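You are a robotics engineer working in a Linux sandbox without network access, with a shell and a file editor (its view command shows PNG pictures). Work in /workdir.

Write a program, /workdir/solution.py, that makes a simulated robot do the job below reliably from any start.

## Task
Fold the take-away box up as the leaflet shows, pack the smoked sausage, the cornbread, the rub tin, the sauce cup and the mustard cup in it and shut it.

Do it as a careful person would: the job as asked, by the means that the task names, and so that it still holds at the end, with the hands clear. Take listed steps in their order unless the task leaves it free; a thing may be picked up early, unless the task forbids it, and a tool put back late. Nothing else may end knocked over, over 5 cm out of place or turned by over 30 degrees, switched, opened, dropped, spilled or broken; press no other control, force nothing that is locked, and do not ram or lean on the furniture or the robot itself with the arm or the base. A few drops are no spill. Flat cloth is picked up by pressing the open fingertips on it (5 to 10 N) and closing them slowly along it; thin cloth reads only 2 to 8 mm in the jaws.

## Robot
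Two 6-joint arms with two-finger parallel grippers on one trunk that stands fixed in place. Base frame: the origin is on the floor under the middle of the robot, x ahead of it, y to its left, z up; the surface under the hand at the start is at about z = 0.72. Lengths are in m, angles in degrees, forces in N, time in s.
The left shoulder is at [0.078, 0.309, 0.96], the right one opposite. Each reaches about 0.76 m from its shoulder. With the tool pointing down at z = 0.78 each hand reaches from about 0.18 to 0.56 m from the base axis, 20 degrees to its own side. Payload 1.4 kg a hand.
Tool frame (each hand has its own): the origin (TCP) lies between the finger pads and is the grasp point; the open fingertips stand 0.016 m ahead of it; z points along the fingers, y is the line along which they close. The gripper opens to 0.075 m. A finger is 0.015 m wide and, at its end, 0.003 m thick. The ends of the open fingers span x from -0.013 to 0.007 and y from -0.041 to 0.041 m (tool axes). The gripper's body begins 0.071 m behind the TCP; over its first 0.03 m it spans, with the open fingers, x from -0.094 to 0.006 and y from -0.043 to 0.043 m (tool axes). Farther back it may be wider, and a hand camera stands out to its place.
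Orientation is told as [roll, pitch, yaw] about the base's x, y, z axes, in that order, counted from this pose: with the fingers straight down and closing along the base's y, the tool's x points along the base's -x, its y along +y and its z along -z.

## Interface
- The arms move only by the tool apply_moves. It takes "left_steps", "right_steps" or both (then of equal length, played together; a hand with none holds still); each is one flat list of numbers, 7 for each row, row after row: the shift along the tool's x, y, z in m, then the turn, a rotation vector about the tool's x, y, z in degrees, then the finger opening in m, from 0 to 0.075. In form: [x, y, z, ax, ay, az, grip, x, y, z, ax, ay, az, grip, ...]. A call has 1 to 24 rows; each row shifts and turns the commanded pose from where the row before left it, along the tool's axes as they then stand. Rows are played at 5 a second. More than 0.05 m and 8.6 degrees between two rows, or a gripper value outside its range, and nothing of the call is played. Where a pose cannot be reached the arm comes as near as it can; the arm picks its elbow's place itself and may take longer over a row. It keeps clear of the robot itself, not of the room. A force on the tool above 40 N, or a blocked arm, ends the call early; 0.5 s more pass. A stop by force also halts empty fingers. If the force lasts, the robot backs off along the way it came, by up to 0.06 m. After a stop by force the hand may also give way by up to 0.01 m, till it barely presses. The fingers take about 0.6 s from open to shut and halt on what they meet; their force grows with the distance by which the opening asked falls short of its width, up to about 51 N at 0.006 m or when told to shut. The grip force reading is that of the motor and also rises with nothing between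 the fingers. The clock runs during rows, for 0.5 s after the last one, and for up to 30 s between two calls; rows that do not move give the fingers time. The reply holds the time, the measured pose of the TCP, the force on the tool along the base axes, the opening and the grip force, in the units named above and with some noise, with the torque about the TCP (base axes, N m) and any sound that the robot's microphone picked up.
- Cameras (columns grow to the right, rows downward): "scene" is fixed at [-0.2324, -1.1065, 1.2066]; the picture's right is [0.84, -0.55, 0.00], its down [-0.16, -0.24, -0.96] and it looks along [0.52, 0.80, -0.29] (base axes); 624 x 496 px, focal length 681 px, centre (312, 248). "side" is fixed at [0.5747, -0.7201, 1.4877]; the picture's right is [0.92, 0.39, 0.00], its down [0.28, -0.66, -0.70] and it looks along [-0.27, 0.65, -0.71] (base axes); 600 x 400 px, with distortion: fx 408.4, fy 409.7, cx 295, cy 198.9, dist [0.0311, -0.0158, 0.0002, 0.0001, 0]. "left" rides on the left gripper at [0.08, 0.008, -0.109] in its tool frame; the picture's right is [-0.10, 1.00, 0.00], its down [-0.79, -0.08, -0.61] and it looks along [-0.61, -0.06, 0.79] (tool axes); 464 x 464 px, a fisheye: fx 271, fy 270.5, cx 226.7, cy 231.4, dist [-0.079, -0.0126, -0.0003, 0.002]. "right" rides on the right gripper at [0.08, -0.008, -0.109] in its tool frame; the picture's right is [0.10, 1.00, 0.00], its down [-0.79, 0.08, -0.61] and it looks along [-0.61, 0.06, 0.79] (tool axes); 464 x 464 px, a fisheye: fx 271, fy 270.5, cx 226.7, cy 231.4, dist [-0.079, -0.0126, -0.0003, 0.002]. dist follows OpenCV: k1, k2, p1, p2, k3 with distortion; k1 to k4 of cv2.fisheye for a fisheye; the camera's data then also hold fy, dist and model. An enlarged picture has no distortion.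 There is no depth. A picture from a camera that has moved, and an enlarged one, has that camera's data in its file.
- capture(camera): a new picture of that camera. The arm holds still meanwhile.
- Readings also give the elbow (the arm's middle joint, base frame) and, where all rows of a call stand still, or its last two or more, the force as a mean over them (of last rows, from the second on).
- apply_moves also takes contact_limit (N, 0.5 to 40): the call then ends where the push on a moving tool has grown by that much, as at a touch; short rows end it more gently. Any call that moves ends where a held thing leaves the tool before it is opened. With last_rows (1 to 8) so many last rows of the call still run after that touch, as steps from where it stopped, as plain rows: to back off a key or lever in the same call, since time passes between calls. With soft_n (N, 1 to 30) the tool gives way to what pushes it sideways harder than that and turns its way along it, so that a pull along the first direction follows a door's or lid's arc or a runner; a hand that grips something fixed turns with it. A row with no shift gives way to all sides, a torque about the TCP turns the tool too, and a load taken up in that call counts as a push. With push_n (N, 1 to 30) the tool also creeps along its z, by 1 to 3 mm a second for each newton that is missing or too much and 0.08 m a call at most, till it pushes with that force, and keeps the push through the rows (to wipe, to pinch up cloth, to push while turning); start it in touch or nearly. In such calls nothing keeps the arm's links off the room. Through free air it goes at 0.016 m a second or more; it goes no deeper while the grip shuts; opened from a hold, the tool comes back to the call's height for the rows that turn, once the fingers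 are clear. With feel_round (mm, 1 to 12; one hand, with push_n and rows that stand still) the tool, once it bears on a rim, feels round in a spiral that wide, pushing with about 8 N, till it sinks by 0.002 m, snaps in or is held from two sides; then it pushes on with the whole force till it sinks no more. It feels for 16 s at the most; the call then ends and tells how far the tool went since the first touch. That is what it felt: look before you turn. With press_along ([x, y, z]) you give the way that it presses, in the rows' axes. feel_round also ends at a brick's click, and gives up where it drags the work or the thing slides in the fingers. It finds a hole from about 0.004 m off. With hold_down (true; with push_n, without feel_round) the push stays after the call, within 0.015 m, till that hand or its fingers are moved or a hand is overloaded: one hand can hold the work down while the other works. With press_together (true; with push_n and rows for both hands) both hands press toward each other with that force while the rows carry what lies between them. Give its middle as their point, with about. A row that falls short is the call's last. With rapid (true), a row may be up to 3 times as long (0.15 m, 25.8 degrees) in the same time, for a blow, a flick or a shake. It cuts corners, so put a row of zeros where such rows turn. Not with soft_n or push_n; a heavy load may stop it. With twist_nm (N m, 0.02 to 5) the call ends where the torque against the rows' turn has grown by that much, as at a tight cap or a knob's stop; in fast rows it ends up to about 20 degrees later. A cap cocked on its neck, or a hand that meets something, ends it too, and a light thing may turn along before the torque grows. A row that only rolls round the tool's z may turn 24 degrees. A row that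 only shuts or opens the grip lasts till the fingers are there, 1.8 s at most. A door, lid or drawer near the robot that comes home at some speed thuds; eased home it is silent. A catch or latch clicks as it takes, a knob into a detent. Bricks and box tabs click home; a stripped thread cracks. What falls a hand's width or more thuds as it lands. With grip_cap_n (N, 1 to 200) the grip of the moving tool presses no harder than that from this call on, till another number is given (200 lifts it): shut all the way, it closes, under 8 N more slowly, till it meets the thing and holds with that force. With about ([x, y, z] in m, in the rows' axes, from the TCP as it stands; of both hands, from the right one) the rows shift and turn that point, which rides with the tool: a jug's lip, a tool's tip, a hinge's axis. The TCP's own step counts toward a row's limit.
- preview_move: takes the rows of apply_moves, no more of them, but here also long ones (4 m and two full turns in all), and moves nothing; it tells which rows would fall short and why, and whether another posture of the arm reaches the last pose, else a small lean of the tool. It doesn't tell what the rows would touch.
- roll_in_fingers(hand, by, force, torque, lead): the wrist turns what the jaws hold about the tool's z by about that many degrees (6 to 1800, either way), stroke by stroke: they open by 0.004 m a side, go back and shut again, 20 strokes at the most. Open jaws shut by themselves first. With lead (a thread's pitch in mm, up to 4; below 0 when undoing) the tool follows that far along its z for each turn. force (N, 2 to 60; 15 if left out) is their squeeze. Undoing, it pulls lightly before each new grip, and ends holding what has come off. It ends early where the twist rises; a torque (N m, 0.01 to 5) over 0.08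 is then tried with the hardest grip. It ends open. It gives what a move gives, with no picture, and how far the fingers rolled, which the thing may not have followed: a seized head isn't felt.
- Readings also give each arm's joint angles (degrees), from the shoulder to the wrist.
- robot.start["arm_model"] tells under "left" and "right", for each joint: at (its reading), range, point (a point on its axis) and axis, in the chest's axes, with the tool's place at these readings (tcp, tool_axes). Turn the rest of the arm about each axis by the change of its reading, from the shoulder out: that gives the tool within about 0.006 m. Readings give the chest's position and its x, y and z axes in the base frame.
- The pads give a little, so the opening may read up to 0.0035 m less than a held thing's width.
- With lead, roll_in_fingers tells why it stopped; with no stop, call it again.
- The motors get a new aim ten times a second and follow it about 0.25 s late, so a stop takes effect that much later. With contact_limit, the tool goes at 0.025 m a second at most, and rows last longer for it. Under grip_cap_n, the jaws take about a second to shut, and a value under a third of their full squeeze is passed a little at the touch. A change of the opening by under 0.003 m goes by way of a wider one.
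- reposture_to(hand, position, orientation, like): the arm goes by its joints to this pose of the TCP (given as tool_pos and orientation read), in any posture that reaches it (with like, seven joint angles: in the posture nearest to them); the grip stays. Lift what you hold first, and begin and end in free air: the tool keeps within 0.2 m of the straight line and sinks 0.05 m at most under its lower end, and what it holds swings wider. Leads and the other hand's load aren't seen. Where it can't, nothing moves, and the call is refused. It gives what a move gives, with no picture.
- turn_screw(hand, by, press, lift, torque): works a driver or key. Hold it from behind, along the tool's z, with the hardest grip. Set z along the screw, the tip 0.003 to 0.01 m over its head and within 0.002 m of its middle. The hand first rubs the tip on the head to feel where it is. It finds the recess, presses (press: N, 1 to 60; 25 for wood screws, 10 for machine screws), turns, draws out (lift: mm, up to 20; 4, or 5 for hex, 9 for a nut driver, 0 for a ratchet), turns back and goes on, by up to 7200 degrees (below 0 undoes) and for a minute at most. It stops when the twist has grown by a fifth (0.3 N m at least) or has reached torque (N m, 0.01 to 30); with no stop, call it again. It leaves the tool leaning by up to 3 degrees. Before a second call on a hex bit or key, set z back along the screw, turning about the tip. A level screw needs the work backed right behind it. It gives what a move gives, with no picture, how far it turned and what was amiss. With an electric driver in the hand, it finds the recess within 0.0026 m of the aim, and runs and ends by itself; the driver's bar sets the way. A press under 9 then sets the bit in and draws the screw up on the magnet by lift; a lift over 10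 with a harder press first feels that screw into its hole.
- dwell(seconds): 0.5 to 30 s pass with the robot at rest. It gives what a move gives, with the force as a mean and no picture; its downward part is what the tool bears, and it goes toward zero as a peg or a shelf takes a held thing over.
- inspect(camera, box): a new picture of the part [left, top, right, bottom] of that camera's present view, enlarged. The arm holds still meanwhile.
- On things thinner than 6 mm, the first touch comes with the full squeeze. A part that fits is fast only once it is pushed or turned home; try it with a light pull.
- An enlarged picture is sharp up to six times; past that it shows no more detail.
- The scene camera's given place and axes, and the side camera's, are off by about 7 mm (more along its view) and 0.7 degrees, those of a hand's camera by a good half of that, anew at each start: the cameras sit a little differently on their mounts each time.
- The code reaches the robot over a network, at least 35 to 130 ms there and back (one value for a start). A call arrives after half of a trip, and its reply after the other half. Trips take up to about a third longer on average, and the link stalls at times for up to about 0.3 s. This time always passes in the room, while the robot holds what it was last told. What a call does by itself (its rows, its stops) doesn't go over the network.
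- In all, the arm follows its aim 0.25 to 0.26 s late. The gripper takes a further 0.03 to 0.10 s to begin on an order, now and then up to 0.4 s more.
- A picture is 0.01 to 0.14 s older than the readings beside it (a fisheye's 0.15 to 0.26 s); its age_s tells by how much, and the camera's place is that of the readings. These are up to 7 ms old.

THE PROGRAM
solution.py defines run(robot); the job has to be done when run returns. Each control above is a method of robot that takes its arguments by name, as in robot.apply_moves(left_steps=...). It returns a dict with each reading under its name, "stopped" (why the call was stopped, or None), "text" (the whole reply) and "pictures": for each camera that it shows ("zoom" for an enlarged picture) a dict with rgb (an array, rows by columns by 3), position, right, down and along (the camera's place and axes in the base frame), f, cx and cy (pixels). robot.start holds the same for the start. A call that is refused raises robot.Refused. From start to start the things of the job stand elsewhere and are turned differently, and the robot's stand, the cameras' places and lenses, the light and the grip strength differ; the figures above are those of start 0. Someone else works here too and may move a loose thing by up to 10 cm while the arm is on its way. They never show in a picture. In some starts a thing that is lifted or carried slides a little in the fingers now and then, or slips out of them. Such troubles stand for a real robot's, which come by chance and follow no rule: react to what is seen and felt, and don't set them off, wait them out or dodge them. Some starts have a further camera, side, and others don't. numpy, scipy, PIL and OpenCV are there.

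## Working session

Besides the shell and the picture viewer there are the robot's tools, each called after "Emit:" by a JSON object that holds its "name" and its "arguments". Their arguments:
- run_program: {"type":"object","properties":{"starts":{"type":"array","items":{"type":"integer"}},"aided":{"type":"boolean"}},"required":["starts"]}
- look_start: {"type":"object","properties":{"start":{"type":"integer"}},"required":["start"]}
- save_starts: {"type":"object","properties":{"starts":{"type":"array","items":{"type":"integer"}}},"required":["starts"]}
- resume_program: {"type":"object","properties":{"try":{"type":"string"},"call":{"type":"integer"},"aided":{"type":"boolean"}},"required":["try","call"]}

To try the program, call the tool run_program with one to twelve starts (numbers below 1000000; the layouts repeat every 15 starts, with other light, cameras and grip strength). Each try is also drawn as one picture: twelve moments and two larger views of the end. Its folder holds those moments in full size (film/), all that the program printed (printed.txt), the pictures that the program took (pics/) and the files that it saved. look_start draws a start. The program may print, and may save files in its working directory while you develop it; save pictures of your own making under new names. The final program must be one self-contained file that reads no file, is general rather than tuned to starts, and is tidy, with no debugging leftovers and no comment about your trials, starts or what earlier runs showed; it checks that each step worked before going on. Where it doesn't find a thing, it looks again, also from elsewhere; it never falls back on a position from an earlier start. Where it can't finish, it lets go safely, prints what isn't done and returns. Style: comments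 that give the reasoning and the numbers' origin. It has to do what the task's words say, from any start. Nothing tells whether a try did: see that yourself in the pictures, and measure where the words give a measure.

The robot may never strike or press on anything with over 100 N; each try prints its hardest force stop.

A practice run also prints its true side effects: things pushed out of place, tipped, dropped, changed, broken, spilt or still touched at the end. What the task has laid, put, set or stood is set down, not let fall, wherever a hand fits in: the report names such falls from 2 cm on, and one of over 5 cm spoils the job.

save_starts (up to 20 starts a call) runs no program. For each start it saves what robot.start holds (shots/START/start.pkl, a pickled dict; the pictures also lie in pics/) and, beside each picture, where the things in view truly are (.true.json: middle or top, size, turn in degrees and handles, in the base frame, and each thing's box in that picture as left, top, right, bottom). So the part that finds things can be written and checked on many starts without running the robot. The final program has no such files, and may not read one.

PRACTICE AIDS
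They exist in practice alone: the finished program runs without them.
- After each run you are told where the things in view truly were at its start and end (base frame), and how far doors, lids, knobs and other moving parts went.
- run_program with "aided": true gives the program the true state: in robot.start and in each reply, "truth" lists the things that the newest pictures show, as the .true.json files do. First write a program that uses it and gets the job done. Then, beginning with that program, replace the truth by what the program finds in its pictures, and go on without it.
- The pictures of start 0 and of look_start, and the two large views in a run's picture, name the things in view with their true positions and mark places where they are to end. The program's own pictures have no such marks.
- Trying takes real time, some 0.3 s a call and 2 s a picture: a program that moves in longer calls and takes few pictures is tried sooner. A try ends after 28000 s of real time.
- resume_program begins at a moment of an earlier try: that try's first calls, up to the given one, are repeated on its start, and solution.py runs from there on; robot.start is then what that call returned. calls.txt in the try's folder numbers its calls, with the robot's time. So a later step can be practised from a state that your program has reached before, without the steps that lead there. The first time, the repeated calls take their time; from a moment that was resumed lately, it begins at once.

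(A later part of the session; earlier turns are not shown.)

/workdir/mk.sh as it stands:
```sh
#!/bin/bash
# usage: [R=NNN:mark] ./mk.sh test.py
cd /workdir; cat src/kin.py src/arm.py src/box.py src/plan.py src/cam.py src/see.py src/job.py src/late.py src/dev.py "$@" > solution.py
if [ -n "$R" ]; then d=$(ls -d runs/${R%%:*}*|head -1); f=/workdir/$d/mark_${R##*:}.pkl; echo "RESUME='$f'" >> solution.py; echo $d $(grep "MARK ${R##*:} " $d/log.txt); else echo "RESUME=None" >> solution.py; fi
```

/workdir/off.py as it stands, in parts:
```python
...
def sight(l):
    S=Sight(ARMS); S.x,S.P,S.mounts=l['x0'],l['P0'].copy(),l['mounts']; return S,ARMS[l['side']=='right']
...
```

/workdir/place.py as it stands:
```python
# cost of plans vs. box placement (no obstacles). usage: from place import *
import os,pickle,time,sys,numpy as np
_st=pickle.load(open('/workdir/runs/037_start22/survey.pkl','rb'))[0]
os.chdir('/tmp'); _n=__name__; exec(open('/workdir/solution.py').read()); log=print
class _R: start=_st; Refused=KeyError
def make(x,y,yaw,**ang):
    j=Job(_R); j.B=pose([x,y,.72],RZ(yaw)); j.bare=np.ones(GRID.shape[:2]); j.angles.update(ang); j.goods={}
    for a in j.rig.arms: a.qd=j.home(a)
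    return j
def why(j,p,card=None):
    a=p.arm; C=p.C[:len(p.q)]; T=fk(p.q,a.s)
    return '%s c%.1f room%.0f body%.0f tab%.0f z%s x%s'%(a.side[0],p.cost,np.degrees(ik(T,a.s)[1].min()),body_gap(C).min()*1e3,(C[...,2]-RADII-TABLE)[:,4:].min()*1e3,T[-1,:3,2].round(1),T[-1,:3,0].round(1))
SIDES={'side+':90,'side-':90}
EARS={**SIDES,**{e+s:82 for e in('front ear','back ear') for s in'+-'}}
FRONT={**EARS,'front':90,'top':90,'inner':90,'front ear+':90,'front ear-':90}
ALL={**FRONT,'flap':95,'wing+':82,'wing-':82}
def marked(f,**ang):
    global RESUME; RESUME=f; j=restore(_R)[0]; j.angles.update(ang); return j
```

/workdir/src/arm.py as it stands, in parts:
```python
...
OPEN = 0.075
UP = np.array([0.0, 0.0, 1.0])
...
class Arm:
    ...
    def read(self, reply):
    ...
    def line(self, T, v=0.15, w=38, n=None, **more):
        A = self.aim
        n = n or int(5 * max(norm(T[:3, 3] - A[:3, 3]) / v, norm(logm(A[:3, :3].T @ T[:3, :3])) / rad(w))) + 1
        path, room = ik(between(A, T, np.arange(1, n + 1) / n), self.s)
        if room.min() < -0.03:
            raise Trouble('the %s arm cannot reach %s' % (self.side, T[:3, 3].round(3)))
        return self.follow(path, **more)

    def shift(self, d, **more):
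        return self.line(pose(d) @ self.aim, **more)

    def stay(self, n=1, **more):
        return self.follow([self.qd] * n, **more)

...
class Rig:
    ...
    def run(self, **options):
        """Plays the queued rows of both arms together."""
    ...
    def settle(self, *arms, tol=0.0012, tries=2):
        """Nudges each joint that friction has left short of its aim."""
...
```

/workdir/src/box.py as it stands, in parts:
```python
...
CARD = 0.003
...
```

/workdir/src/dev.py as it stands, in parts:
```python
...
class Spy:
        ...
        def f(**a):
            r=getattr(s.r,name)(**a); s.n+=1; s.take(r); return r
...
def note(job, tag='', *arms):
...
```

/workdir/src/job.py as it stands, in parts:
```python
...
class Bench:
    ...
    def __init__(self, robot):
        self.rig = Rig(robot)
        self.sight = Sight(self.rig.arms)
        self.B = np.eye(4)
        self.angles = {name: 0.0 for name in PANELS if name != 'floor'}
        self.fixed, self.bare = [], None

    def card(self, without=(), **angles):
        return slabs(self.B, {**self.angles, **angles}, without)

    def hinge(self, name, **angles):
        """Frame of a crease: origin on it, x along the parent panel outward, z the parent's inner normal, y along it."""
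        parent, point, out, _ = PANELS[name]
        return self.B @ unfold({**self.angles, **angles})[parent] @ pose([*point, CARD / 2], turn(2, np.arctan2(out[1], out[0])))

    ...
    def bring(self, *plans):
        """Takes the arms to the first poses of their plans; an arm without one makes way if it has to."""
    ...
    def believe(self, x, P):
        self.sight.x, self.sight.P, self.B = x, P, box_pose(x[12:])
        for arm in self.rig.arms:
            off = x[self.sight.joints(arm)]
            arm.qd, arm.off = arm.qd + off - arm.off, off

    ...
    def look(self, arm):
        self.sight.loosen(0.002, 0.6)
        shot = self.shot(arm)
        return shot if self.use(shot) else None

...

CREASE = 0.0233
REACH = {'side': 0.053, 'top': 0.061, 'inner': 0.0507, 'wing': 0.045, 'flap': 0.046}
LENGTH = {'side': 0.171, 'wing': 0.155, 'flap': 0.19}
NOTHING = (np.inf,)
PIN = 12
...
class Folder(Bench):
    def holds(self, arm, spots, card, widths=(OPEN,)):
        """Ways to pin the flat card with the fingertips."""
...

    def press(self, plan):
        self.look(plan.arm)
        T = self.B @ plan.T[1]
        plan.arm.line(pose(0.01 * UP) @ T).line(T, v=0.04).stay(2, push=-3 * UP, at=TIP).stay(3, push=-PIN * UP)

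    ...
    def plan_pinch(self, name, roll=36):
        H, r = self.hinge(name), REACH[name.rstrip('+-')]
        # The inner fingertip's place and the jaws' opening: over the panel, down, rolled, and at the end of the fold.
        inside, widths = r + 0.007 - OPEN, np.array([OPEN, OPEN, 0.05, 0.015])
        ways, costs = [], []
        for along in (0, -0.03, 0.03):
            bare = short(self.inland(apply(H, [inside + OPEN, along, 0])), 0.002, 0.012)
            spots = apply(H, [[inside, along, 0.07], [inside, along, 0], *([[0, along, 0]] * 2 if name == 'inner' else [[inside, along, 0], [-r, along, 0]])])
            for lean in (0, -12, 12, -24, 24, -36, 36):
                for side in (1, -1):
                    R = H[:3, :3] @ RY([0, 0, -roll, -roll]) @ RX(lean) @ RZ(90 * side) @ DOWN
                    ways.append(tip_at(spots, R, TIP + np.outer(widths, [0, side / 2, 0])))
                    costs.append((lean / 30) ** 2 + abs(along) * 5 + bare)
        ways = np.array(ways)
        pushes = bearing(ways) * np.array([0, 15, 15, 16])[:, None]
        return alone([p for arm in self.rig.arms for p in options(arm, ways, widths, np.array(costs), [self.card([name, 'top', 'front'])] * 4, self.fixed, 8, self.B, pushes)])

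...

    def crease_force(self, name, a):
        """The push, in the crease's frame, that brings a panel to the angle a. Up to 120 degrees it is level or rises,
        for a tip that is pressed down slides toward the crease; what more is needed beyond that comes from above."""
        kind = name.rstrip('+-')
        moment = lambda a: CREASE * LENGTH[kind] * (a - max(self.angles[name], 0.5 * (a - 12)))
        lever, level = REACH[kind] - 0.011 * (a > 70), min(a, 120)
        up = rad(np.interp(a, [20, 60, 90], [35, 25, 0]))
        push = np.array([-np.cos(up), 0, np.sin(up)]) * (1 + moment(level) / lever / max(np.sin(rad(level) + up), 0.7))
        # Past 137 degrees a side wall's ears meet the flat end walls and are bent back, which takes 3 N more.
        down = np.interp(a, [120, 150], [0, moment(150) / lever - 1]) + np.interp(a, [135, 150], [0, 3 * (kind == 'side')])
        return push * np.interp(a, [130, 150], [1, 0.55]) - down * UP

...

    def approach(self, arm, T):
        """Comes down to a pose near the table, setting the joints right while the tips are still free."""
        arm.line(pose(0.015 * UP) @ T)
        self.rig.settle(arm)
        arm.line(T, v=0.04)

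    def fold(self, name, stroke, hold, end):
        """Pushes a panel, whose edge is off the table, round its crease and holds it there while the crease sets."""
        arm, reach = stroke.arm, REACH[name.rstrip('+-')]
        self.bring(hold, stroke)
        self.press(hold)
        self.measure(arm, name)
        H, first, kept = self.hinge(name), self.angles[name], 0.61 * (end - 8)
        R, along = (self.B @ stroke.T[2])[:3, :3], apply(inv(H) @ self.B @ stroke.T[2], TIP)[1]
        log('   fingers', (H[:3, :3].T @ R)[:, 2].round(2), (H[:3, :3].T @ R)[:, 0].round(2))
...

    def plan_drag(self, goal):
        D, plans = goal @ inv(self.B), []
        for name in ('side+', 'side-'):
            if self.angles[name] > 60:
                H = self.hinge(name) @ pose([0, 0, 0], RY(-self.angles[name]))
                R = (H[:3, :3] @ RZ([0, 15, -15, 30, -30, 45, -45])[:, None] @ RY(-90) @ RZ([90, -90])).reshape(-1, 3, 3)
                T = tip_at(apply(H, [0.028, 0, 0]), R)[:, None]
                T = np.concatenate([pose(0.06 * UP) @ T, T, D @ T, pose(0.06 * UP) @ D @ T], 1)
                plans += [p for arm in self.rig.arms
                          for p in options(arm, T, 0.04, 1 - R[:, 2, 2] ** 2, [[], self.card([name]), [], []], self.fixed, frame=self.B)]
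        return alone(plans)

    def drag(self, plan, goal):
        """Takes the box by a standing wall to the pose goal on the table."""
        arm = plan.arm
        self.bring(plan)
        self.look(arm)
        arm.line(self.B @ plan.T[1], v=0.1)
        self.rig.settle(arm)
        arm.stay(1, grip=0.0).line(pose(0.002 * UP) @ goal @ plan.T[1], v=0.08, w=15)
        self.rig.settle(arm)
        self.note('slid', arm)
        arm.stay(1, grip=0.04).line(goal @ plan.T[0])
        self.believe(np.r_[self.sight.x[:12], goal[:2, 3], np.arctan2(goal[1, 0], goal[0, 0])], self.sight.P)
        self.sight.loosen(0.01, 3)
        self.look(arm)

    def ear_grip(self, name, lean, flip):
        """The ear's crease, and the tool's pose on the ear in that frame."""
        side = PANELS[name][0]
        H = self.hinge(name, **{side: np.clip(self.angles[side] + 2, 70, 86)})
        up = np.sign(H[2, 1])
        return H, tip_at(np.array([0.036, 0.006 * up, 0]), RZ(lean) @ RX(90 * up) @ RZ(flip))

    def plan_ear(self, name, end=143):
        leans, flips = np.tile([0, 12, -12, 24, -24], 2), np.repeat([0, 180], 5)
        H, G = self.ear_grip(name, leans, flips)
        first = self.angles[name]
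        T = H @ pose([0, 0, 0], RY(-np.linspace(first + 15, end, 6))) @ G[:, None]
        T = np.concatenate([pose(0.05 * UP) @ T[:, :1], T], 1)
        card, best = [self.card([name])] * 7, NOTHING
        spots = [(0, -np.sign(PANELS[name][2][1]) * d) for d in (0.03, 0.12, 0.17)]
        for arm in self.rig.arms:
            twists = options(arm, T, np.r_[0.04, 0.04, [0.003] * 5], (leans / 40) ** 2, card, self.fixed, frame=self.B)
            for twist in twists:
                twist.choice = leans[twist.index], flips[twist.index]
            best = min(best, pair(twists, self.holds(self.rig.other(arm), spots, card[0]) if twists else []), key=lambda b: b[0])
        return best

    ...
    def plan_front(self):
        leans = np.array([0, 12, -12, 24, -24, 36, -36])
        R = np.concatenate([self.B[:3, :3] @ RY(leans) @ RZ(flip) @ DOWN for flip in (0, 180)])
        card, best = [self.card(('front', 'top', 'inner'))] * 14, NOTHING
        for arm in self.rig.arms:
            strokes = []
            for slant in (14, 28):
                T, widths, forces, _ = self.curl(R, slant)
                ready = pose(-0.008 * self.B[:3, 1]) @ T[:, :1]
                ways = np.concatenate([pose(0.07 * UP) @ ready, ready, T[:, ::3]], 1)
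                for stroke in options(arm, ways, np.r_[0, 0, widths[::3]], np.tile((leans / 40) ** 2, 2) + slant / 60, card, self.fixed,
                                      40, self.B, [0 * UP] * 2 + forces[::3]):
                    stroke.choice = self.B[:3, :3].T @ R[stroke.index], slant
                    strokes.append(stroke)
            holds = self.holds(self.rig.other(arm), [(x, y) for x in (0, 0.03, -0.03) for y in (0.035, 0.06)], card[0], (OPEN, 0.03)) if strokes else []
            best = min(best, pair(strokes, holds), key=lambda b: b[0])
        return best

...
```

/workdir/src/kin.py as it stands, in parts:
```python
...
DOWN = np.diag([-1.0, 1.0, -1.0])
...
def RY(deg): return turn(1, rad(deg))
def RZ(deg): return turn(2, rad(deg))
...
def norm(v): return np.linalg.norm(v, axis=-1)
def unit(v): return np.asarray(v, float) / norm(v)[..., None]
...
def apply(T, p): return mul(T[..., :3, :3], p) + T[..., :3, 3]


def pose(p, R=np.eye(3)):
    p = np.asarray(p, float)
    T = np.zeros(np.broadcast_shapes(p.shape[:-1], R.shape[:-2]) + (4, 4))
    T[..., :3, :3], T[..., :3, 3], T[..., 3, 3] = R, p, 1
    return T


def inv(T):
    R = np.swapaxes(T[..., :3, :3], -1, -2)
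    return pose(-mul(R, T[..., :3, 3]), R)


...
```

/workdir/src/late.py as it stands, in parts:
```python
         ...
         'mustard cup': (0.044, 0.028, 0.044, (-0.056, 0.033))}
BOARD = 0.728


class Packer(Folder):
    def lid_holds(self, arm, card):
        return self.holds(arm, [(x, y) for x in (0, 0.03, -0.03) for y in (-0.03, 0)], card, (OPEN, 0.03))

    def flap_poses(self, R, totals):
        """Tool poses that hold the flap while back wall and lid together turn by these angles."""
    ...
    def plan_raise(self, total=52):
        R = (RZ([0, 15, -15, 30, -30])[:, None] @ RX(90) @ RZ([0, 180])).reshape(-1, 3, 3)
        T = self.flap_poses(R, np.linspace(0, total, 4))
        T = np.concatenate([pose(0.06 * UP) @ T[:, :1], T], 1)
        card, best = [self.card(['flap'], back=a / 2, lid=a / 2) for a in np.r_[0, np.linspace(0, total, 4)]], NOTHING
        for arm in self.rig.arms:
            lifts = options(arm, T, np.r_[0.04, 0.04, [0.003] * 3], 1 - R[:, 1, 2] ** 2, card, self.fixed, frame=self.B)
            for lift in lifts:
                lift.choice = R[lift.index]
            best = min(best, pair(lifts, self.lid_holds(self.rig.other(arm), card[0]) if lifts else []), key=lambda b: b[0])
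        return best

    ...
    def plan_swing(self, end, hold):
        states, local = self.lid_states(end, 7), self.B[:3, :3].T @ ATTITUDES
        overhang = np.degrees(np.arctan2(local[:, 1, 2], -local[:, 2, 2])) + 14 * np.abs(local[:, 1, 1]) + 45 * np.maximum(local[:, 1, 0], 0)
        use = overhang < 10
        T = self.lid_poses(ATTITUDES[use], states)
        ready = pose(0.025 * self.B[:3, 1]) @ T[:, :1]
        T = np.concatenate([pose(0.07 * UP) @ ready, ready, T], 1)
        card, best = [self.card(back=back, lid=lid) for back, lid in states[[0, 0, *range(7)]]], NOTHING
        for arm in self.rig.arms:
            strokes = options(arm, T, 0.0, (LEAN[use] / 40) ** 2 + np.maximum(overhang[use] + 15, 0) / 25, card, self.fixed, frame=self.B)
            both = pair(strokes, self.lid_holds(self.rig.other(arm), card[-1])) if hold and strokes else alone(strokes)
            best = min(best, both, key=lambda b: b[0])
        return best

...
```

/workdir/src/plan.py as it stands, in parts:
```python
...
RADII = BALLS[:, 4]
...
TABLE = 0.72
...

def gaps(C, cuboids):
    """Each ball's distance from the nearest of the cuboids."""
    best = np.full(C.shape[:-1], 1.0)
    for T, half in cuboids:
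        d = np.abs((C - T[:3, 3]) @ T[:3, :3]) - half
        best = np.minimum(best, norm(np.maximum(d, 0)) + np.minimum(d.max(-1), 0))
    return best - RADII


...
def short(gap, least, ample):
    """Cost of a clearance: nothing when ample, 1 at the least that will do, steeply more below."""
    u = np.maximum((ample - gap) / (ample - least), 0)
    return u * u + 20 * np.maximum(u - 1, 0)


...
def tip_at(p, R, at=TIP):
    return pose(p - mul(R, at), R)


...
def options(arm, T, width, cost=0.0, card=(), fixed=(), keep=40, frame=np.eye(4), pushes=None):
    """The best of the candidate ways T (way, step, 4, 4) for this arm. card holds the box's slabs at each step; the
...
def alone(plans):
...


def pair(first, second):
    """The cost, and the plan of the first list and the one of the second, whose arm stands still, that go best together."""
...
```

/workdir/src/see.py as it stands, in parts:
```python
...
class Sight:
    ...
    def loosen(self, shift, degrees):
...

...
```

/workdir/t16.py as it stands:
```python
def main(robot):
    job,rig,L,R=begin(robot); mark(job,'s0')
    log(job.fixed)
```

View /workdir/tmp/a.png

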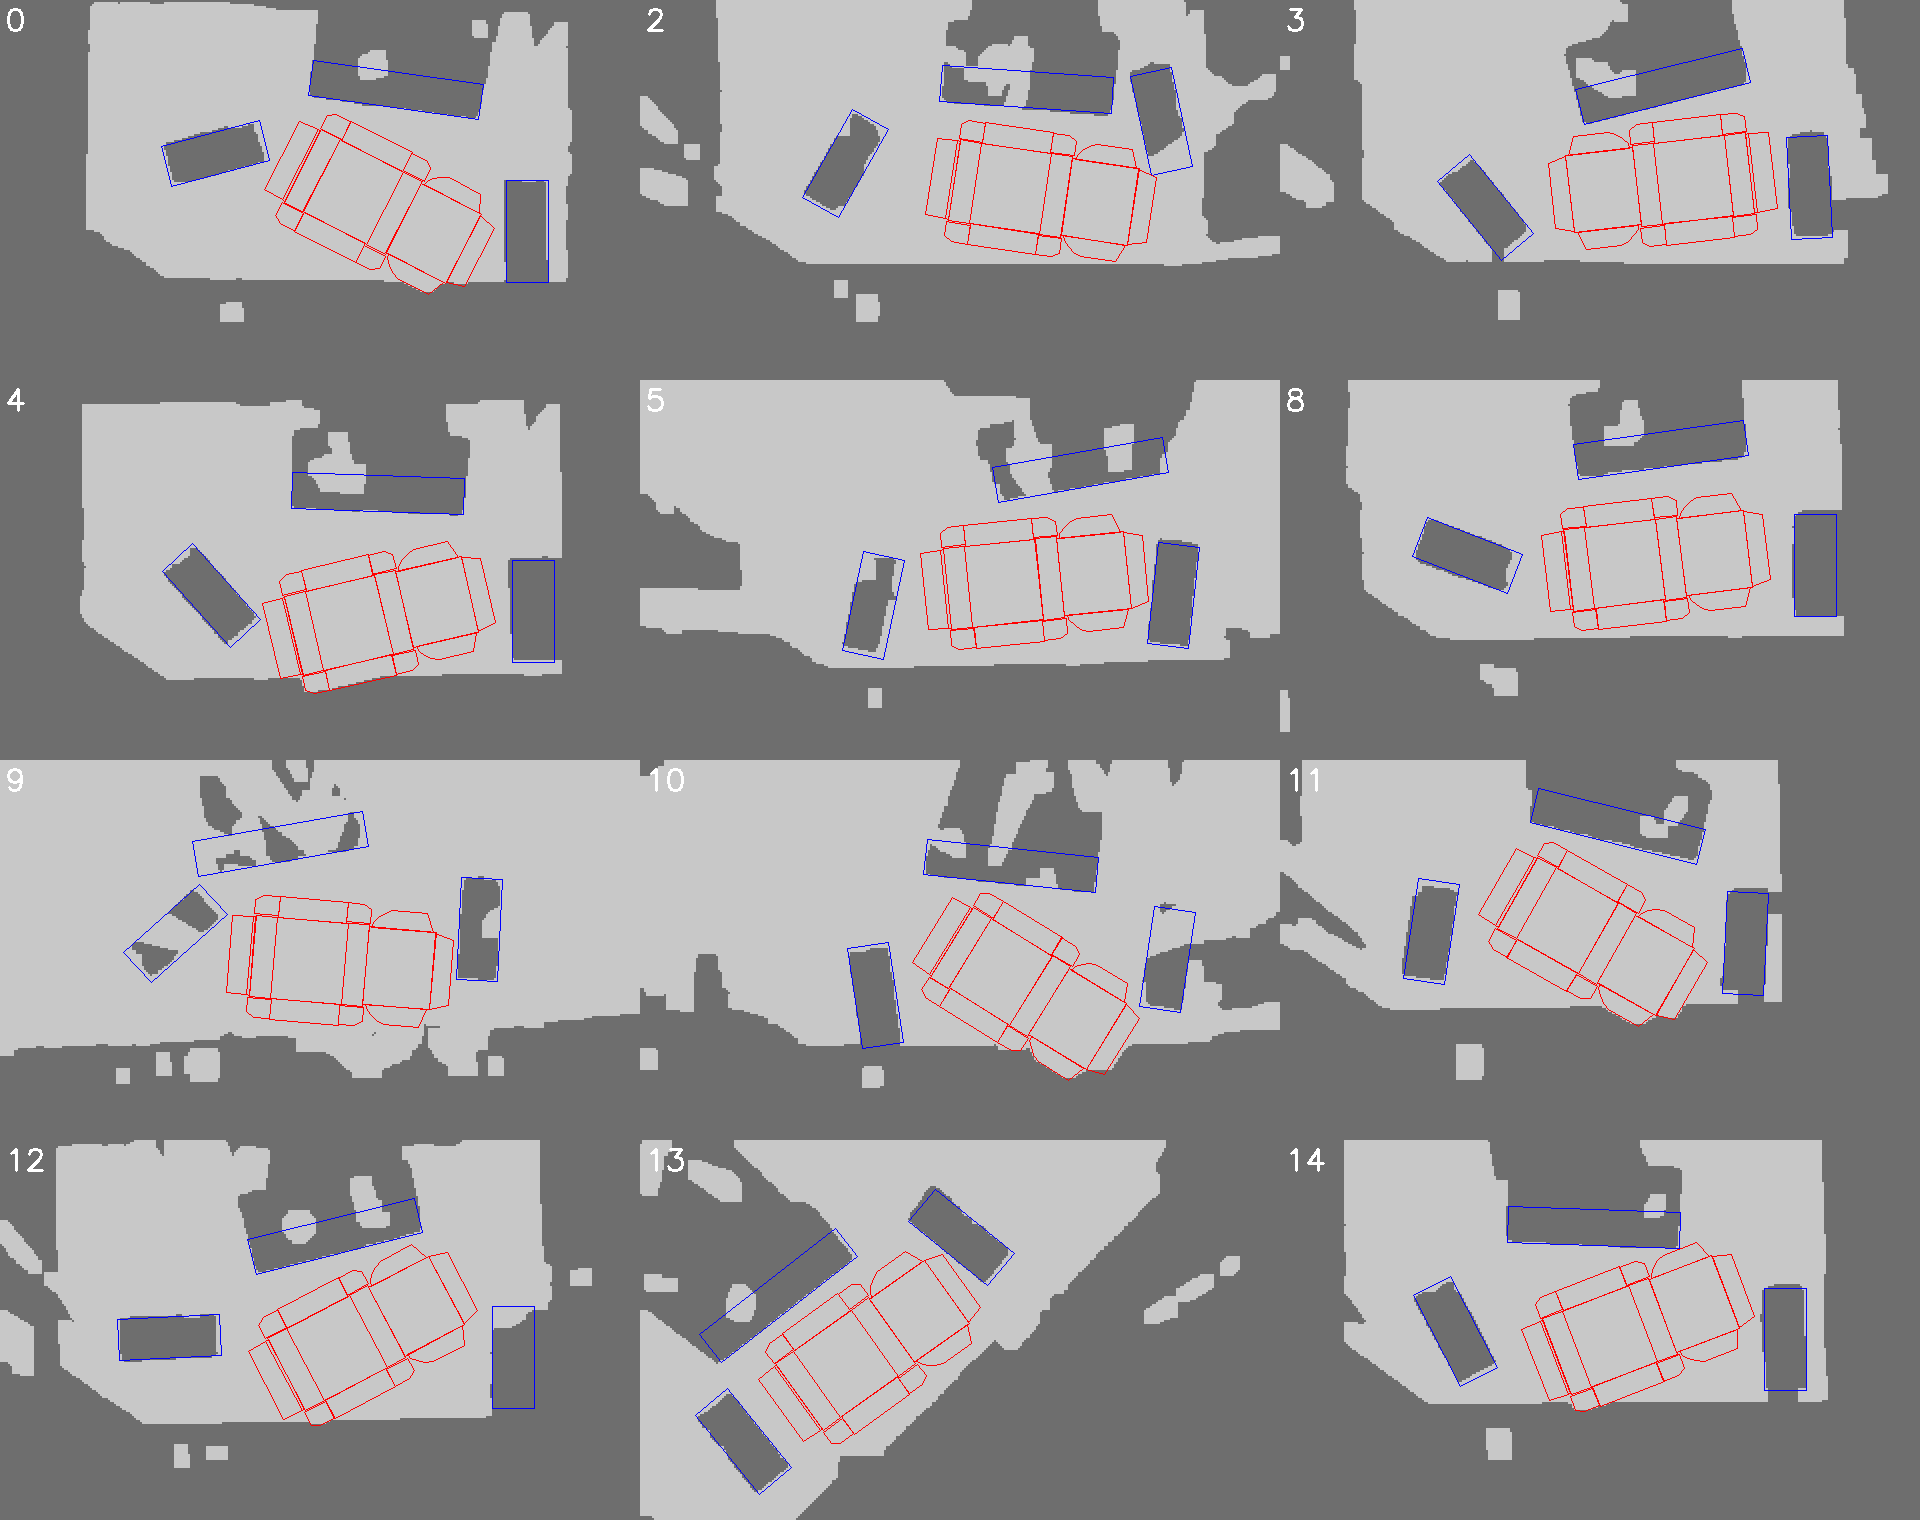

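```bash
cd /workdir; cp src/job.py old/job3.py; python3 - <<'E'
import re
s=open('src/job.py').read()
# drop the two-arm fold
a=s.index('    def crease_force'); b=s.index('    def approach')
s=s[:a]+s[b:]
a=s.index('    def fold(self'); b=s.index('    def ear_grip')
s=s[:a]+'''    def plan_drag(self, goal):
        """A standing wall is a handle; a flat blank is slid with two fingertips."""
        D, ways, plans = goal @ inv(self.B), [], []
        for name in ('side+', 'side-'):
            if self.angles[name] > 60:
                H = self.hinge(name) @ pose([0, 0, 0], RY(-self.angles[name]))
                R = (H[:3, :3] @ RZ([0, 15, -15, 30, -30, 45, -45])[:, None] @ RY(-90) @ RZ([90, -90])).reshape(-1, 3, 3)
                ways.append((tip_at(apply(H, [0.028, 0, 0]), R), 0.04, [name], 0 * UP))
        if not ways:
            R = (RZ(np.arange(0, 360, 15))[:, None] @ RY([0, 15, -15, 30, -30]) @ DOWN).reshape(-1, 3, 3)
            ways = [(tip_at(apply(self.B, [x, 0, CARD]), R), OPEN, ['floor'], -PIN * UP) for x in (0, 0.04, -0.04)]
        for T, width, held, push in ways:
            T = np.stack([pose(0.07 * UP) @ T, T, D @ T, pose(0.07 * UP) @ D @ T], 1)
            plans += [p for arm in self.rig.arms for p in options(arm, T, width, 1 - T[:, 0, 2, 2] ** 2, [[], self.card(held), [], []],
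                                                                   self.fixed, 8, self.B, [0 * UP, push, push, 0 * UP])]
        return alone(plans)

    def drag(self, goal, plan):
        """Takes the box to the pose goal on the table."""
        arm = plan.arm
        self.bring(plan)
        if plan.grip == OPEN:
            self.press(plan)
            self.rig.run()
            before, end = arm.T, goal @ plan.T[1]
            # The card slides on the wood at about 0.45 of the push.
            arm.stay(2, push=PIN * (0.45 * unit(end[:3, 3] - before[:3, 3]) - UP)).line(end, v=0.06, w=12).stay(3, push=-PIN * UP)
            self.rig.run()
        else:
            self.look(arm)
            arm.line(self.B @ plan.T[1], v=0.1)
            self.rig.settle(arm)
            before = arm.T
            arm.stay(1, grip=0.0).line(pose(0.002 * UP) @ goal @ plan.T[1], v=0.08, w=15)
            self.rig.settle(arm)
        self.note('slid', arm)
        B = arm.T @ inv(before) @ self.B
        self.believe(np.r_[self.sight.x[:12], B[:2, 3], np.arctan2(B[1, 0], B[0, 0])], self.sight.P)
        arm.stay(2, grip=plan.grip, push=0 * UP).shift(0.07 * UP)
        self.sight.loosen(0.01, 3)
        self.look(arm)

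'''+s[b:]
s=s.replace('''    def press(self, plan):''','''    def with_hold(self, plans, spots, card, widths=(OPEN,)):
        """The best of these plans for one arm together with a way for the other to pin the box, on one of the spots."""
        if not plans:
            return NOTHING
        other = self.rig.other(plans[0].arm)
        if self.rough:
            # A hand pins well up to 0.5 m from its arm's column.
            return (alone(plans)[0] + short(0.58 - norm(apply(self.B, np.c_[spots, np.zeros(len(spots))]) - [0.06, -0.3 * other.s, TABLE]).min(), 0, 0.08),)
        return pair(plans, self.holds(other, spots, card, widths))

    def press(self, plan):''')
s=s.replace("pair(twists, self.holds(self.rig.other(arm), spots, card[0]) if twists else [])","self.with_hold(twists, spots, card[0])")
s=s.replace('''            holds = self.holds(self.rig.other(arm), [(x, y) for x in (0, 0.03, -0.03) for y in (0.035, 0.06)], card[0], (OPEN, 0.03)) if strokes else []
            best = min(best, pair(strokes, holds), key=lambda b: b[0])''','''            spots = [(x, y) for x in (0, 0.03, -0.03) for y in (0.035, 0.06)]
            best = min(best, self.with_hold(strokes, spots, card[0], (OPEN, 0.03)), key=lambda b: b[0])''')
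s=s.replace("self.fixed, self.bare = [], None","self.fixed, self.bare, self.rough = [], None, False")
s=s.replace("*([[0, along, 0]] * 2 if name == 'inner' else [[inside, along, 0], [-r, along, 0]])]","[inside, along, 0], [inside if name == 'inner' else -r, along, 0]]")
s=s.replace("CREASE = 0.0233\n","").replace("LENGTH = {'side': 0.171, 'wing': 0.155, 'flap': 0.19}\n","").replace("'top': 0.061, ","")
open('src/job.py','w').write(s)
s=open('src/late.py').read()
s=s.replace('''    def lid_holds(self, arm, card):
        return self.holds(arm, [(x, y) for x in (0, 0.03, -0.03) for y in (-0.03, 0)], card, (OPEN, 0.03))

''','')
s=s.replace("BOARD = 0.728\n","BOARD = 0.728\nLID_HOLDS = [(x, y) for x in (0, 0.03, -0.03) for y in (-0.03, 0)]\n")
s=s.replace("pair(lifts, self.lid_holds(self.rig.other(arm), card[0]) if lifts else [])","self.with_hold(lifts, LID_HOLDS, card[0], (OPEN, 0.03))")
s=s.replace("pair(strokes, self.lid_holds(self.rig.other(arm), card[-1])) if hold and strokes else alone(strokes)","self.with_hold(strokes, LID_HOLDS, card[-1], (OPEN, 0.03)) if hold else alone(strokes)")
open('src/late.py','w').write(s)
s=open('src/plan.py').read()
s=s.replace('''def gaps(C, cuboids):
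    """Each ball's distance from the nearest of the cuboids."""
    best = np.full(C.shape[:-1], 1.0)
    for T, half in cuboids:
        d = np.abs((C - T[:3, 3]) @ T[:3, :3]) - half
        best = np.minimum(best, norm(np.maximum(d, 0)) + np.minimum(d.max(-1), 0))
    return best - RADII
''','''def clearance(X, cuboids):
    """Each point's distance from the nearest of the cuboids."""
    best = np.full(X.shape[:-1], 1.0)
    for T, half in cuboids:
        d = np.abs((X - T[:3, 3]) @ T[:3, :3]) - half
        best = np.minimum(best, norm(np.maximum(d, 0)) + np.minimum(d.max(-1), 0))
    return best


def gaps(C, cuboids):
    return clearance(C, cuboids) - RADII
''')
open('src/plan.py','w').write(s)
E
./mk.sh t16.py; cat src/kin.py | sed -n 1,96p; cat > tmp/p9.py <<'E'
import sys; sys.path.insert(0,'/workdir')
from place import *
def T(f):
    t=time.time(); r=f(); return '%.1f(%.0fms)'%(r[0],(time.time()-t)*1e3)
for rough in (True,False):
  def mk(**a): j=make(.4,.03,180,**a); j.rough=rough; return j
  print(T(lambda:mk().plan_pinch('side+')),T(lambda:mk(**SIDES).plan_ear('front ear+')),T(lambda:mk(**SIDES,**{'front ear+':-40}).plan_ear('front ear+')),T(lambda:mk(**EARS).plan_pinch('inner')),T(lambda:mk(**EARS,inner=11).plan_front()),
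   T(lambda:mk(**ALL).plan_raise()),T(lambda:mk(**ALL,back=11,lid=11).plan_swing((75,45),True)),T(lambda:mk(**ALL,back=45,lid=25).plan_swing((90,90),False)))
for x in (.37,.4,.43):
  for yaw in (165,180,195):
    o=[]
    for e in ('front ear+','front ear-','back ear+','back ear-'):
        j=make(x,.03,yaw,**SIDES,**{n+s:-40 for n in('front ear','back ear') for s in '+-'}); j.rough=True; o.append('%.1f'%j.plan_ear(e)[0])
    print(x,yaw,o)
j=make(.4,.03,180,**EARS); p=j.plan_pinch('inner')[1]; print(why(j,p)); c=j.card(['inner','top','front']); print([ (gaps(p.C[i],c)*1e3).round()[4:26].tolist() for i in (1,2)])
E
python3 tmp/p9.py
```

```text
import re

import cv2
import numpy as np
from scipy.ndimage import gaussian_filter1d as smooth
from scipy.spatial.transform import Rotation as Rot

rad = np.radians
DOWN = np.diag([-1.0, 1.0, -1.0])
LINKS = np.array([0.264, 0.25225, 0.074])
CRANK = 0.24018
WRIST = np.array([0.044, 0.0, 0.1663])
LIMITS = rad([[-148, -88, 2, -88, 2, -118], [173, 118, 175, 88, 178, 118]])


def turn(axis, a):
    """Rotation matrices about the x (0), y (1) or z (2) axis by the angles a."""
    a = np.asarray(a, float)
    R = np.zeros(a.shape + (3, 3))
    j, k = (axis + 1) % 3, (axis + 2) % 3
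    R[..., axis, axis] = 1
    R[..., j, j] = R[..., k, k] = np.cos(a)
    R[..., k, j] = np.sin(a)
    R[..., j, k] = -np.sin(a)
    return R


def RX(deg): return turn(0, rad(deg))
def RY(deg): return turn(1, rad(deg))
def RZ(deg): return turn(2, rad(deg))
def rv(v): return Rot.from_rotvec(v).as_matrix()
def logm(R): return Rot.from_matrix(R).as_rotvec()
def norm(v): return np.linalg.norm(v, axis=-1)
def unit(v): return np.asarray(v, float) / norm(v)[..., None]
def mul(R, v): return (R @ np.asarray(v, float)[..., None])[..., 0]
def apply(T, p): return mul(T[..., :3, :3], p) + T[..., :3, 3]


def pose(p, R=np.eye(3)):
    p = np.asarray(p, float)
    T = np.zeros(np.broadcast_shapes(p.shape[:-1], R.shape[:-2]) + (4, 4))
    T[..., :3, :3], T[..., :3, 3], T[..., 3, 3] = R, p, 1
    return T


def inv(T):
    R = np.swapaxes(T[..., :3, :3], -1, -2)
    return pose(-mul(R, T[..., :3, 3]), R)


def between(A, B, t):
    return pose(A[:3, 3] + np.multiply.outer(t, B[:3, 3] - A[:3, 3]),
                A[:3, :3] @ rv(np.multiply.outer(t, logm(A[:3, :3].T @ B[:3, :3]))))


def frames(q, s):
    """Poses of upper arm, forearm, the two wrist links and the tool; s is 1 for the right arm, -1 for the left."""
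    A = turn(2, s * q[..., 0])
    p = np.array([0.06, -0.3 * s, 0.96]) + 0.02 * A[..., 0]
    out = []
    for a, length in zip((q[..., 1], q[..., 1] + q[..., 2] - CRANK, q[..., 1:4].sum(-1)), LINKS):
        R = A @ turn(1, a)
        out.append(pose(p, R))
        p = p + length * R[..., 2]
    R = R @ turn(0, s * (q[..., 4] - np.pi / 2))
    out.append(pose(p, R))
    R = R @ turn(2, s * q[..., 5])
    return out + [pose(p + R @ WRIST, R)]


def fk(q, s):
    return frames(q, s)[4]


def jacobian(q, s):
    F = frames(q, s)
    axes = np.array([[0, 0, s], F[0][:3, 1], F[1][:3, 1], F[2][:3, 1], s * F[3][:3, 0], s * F[3][:3, 2]])
    points = np.array([[0.06, -0.3 * s, 0]] + [F[i][:3, 3] for i in (0, 1, 2, 3, 3)])
    return np.vstack([np.cross(axes, F[4][:3, 3] - points).T, axes.T])


def ik(T, s):
    """Joint angles (elbow up) for tool poses, and how far the worst joint is from its end (below 0: out of reach)."""
    W = T[..., :3, 3] - T[..., :3, :3] @ WRIST - [0.06, -0.3 * s, 0.96]
    az = np.arctan2(W[..., 1], W[..., 0])
    M = turn(2, -az) @ T[..., :3, :3]
    pitch = np.arctan2(M[..., 0, 2], M[..., 2, 2]) % (2 * np.pi)
    u = np.hypot(W[..., 0], W[..., 1]) - 0.02 - LINKS[2] * np.sin(pitch)
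    v = W[..., 2] - LINKS[2] * np.cos(pitch)
    c = (u * u + v * v - LINKS[0] ** 2 - LINKS[1] ** 2) / (2 * LINKS[0] * LINKS[1])
    bend = np.arccos(np.clip(c, -1, 1))
    q2 = np.arctan2(u, v) - np.arctan2(LINKS[1] * np.sin(bend), LINKS[0] + LINKS[1] * np.cos(bend))
    q = np.stack([s * az, q2, bend + CRANK, pitch - q2 - bend - CRANK,
                  np.pi / 2 - s * np.arcsin(np.clip(M[..., 1, 2], -1, 1)), s * np.arctan2(M[..., 1, 0], M[..., 1, 1])], -1)
    room = np.minimum(q - LIMITS[0], LIMITS[1] - q).min(-1)
    return q, np.minimum(room, np.where(c < 1, bend - 0.25, 0.75 - c))
0.5(20ms) 0.2(6ms) 0.9(4ms) 1.7(15ms) 0.3(82ms) 0.4(6ms) 1.9(99ms) 1.2(77ms)
0.5(18ms) 0.3(239ms) 49.5(90ms) 1.7(14ms) 1.2(661ms) 1.4(574ms) 2.8(682ms) 1.2(80ms)
0.37 165 ['0.6', '0.3', '50.9', '0.2']
0.37 180 ['21.0', '0.3', '20.4', '0.3']
0.37 195 ['50.9', '0.2', 'inf', 'inf']
0.4 165 ['0.6', 'inf', '23.4', '0.2']
0.4 180 ['0.9', '0.3', '0.5', 'inf']
0.4 195 ['23.4', '0.2', 'inf', 'inf']
0.43 165 ['0.6', 'inf', '0.7', '0.2']
0.43 180 ['0.4', 'inf', '0.2', 'inf']
0.43 195 ['0.6', '0.2', 'inf', 'inf']
l c1.6 room45 body86 tab11 z[ 0.4  0.5 -0.7] x[-0.9  0.2 -0.3]
[[113.0, 37.0, 116.0, 40.0, 112.0, 32.0, 114.0, 39.0, 112.0, 24.0, 114.0, 29.0, 113.0, 21.0, 118.0, 37.0, 119.0, 39.0, 59.0, 84.0, 118.0, 58.0], [67.0, 22.0, 68.0, 22.0, 59.0, 21.0, 60.0, 26.0, 53.0, 11.0, 53.0, 15.0, 51.0, 9.0, 59.0, 25.0, 58.0, 22.0, 41.0, 45.0, 71.0, 43.0]]
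```

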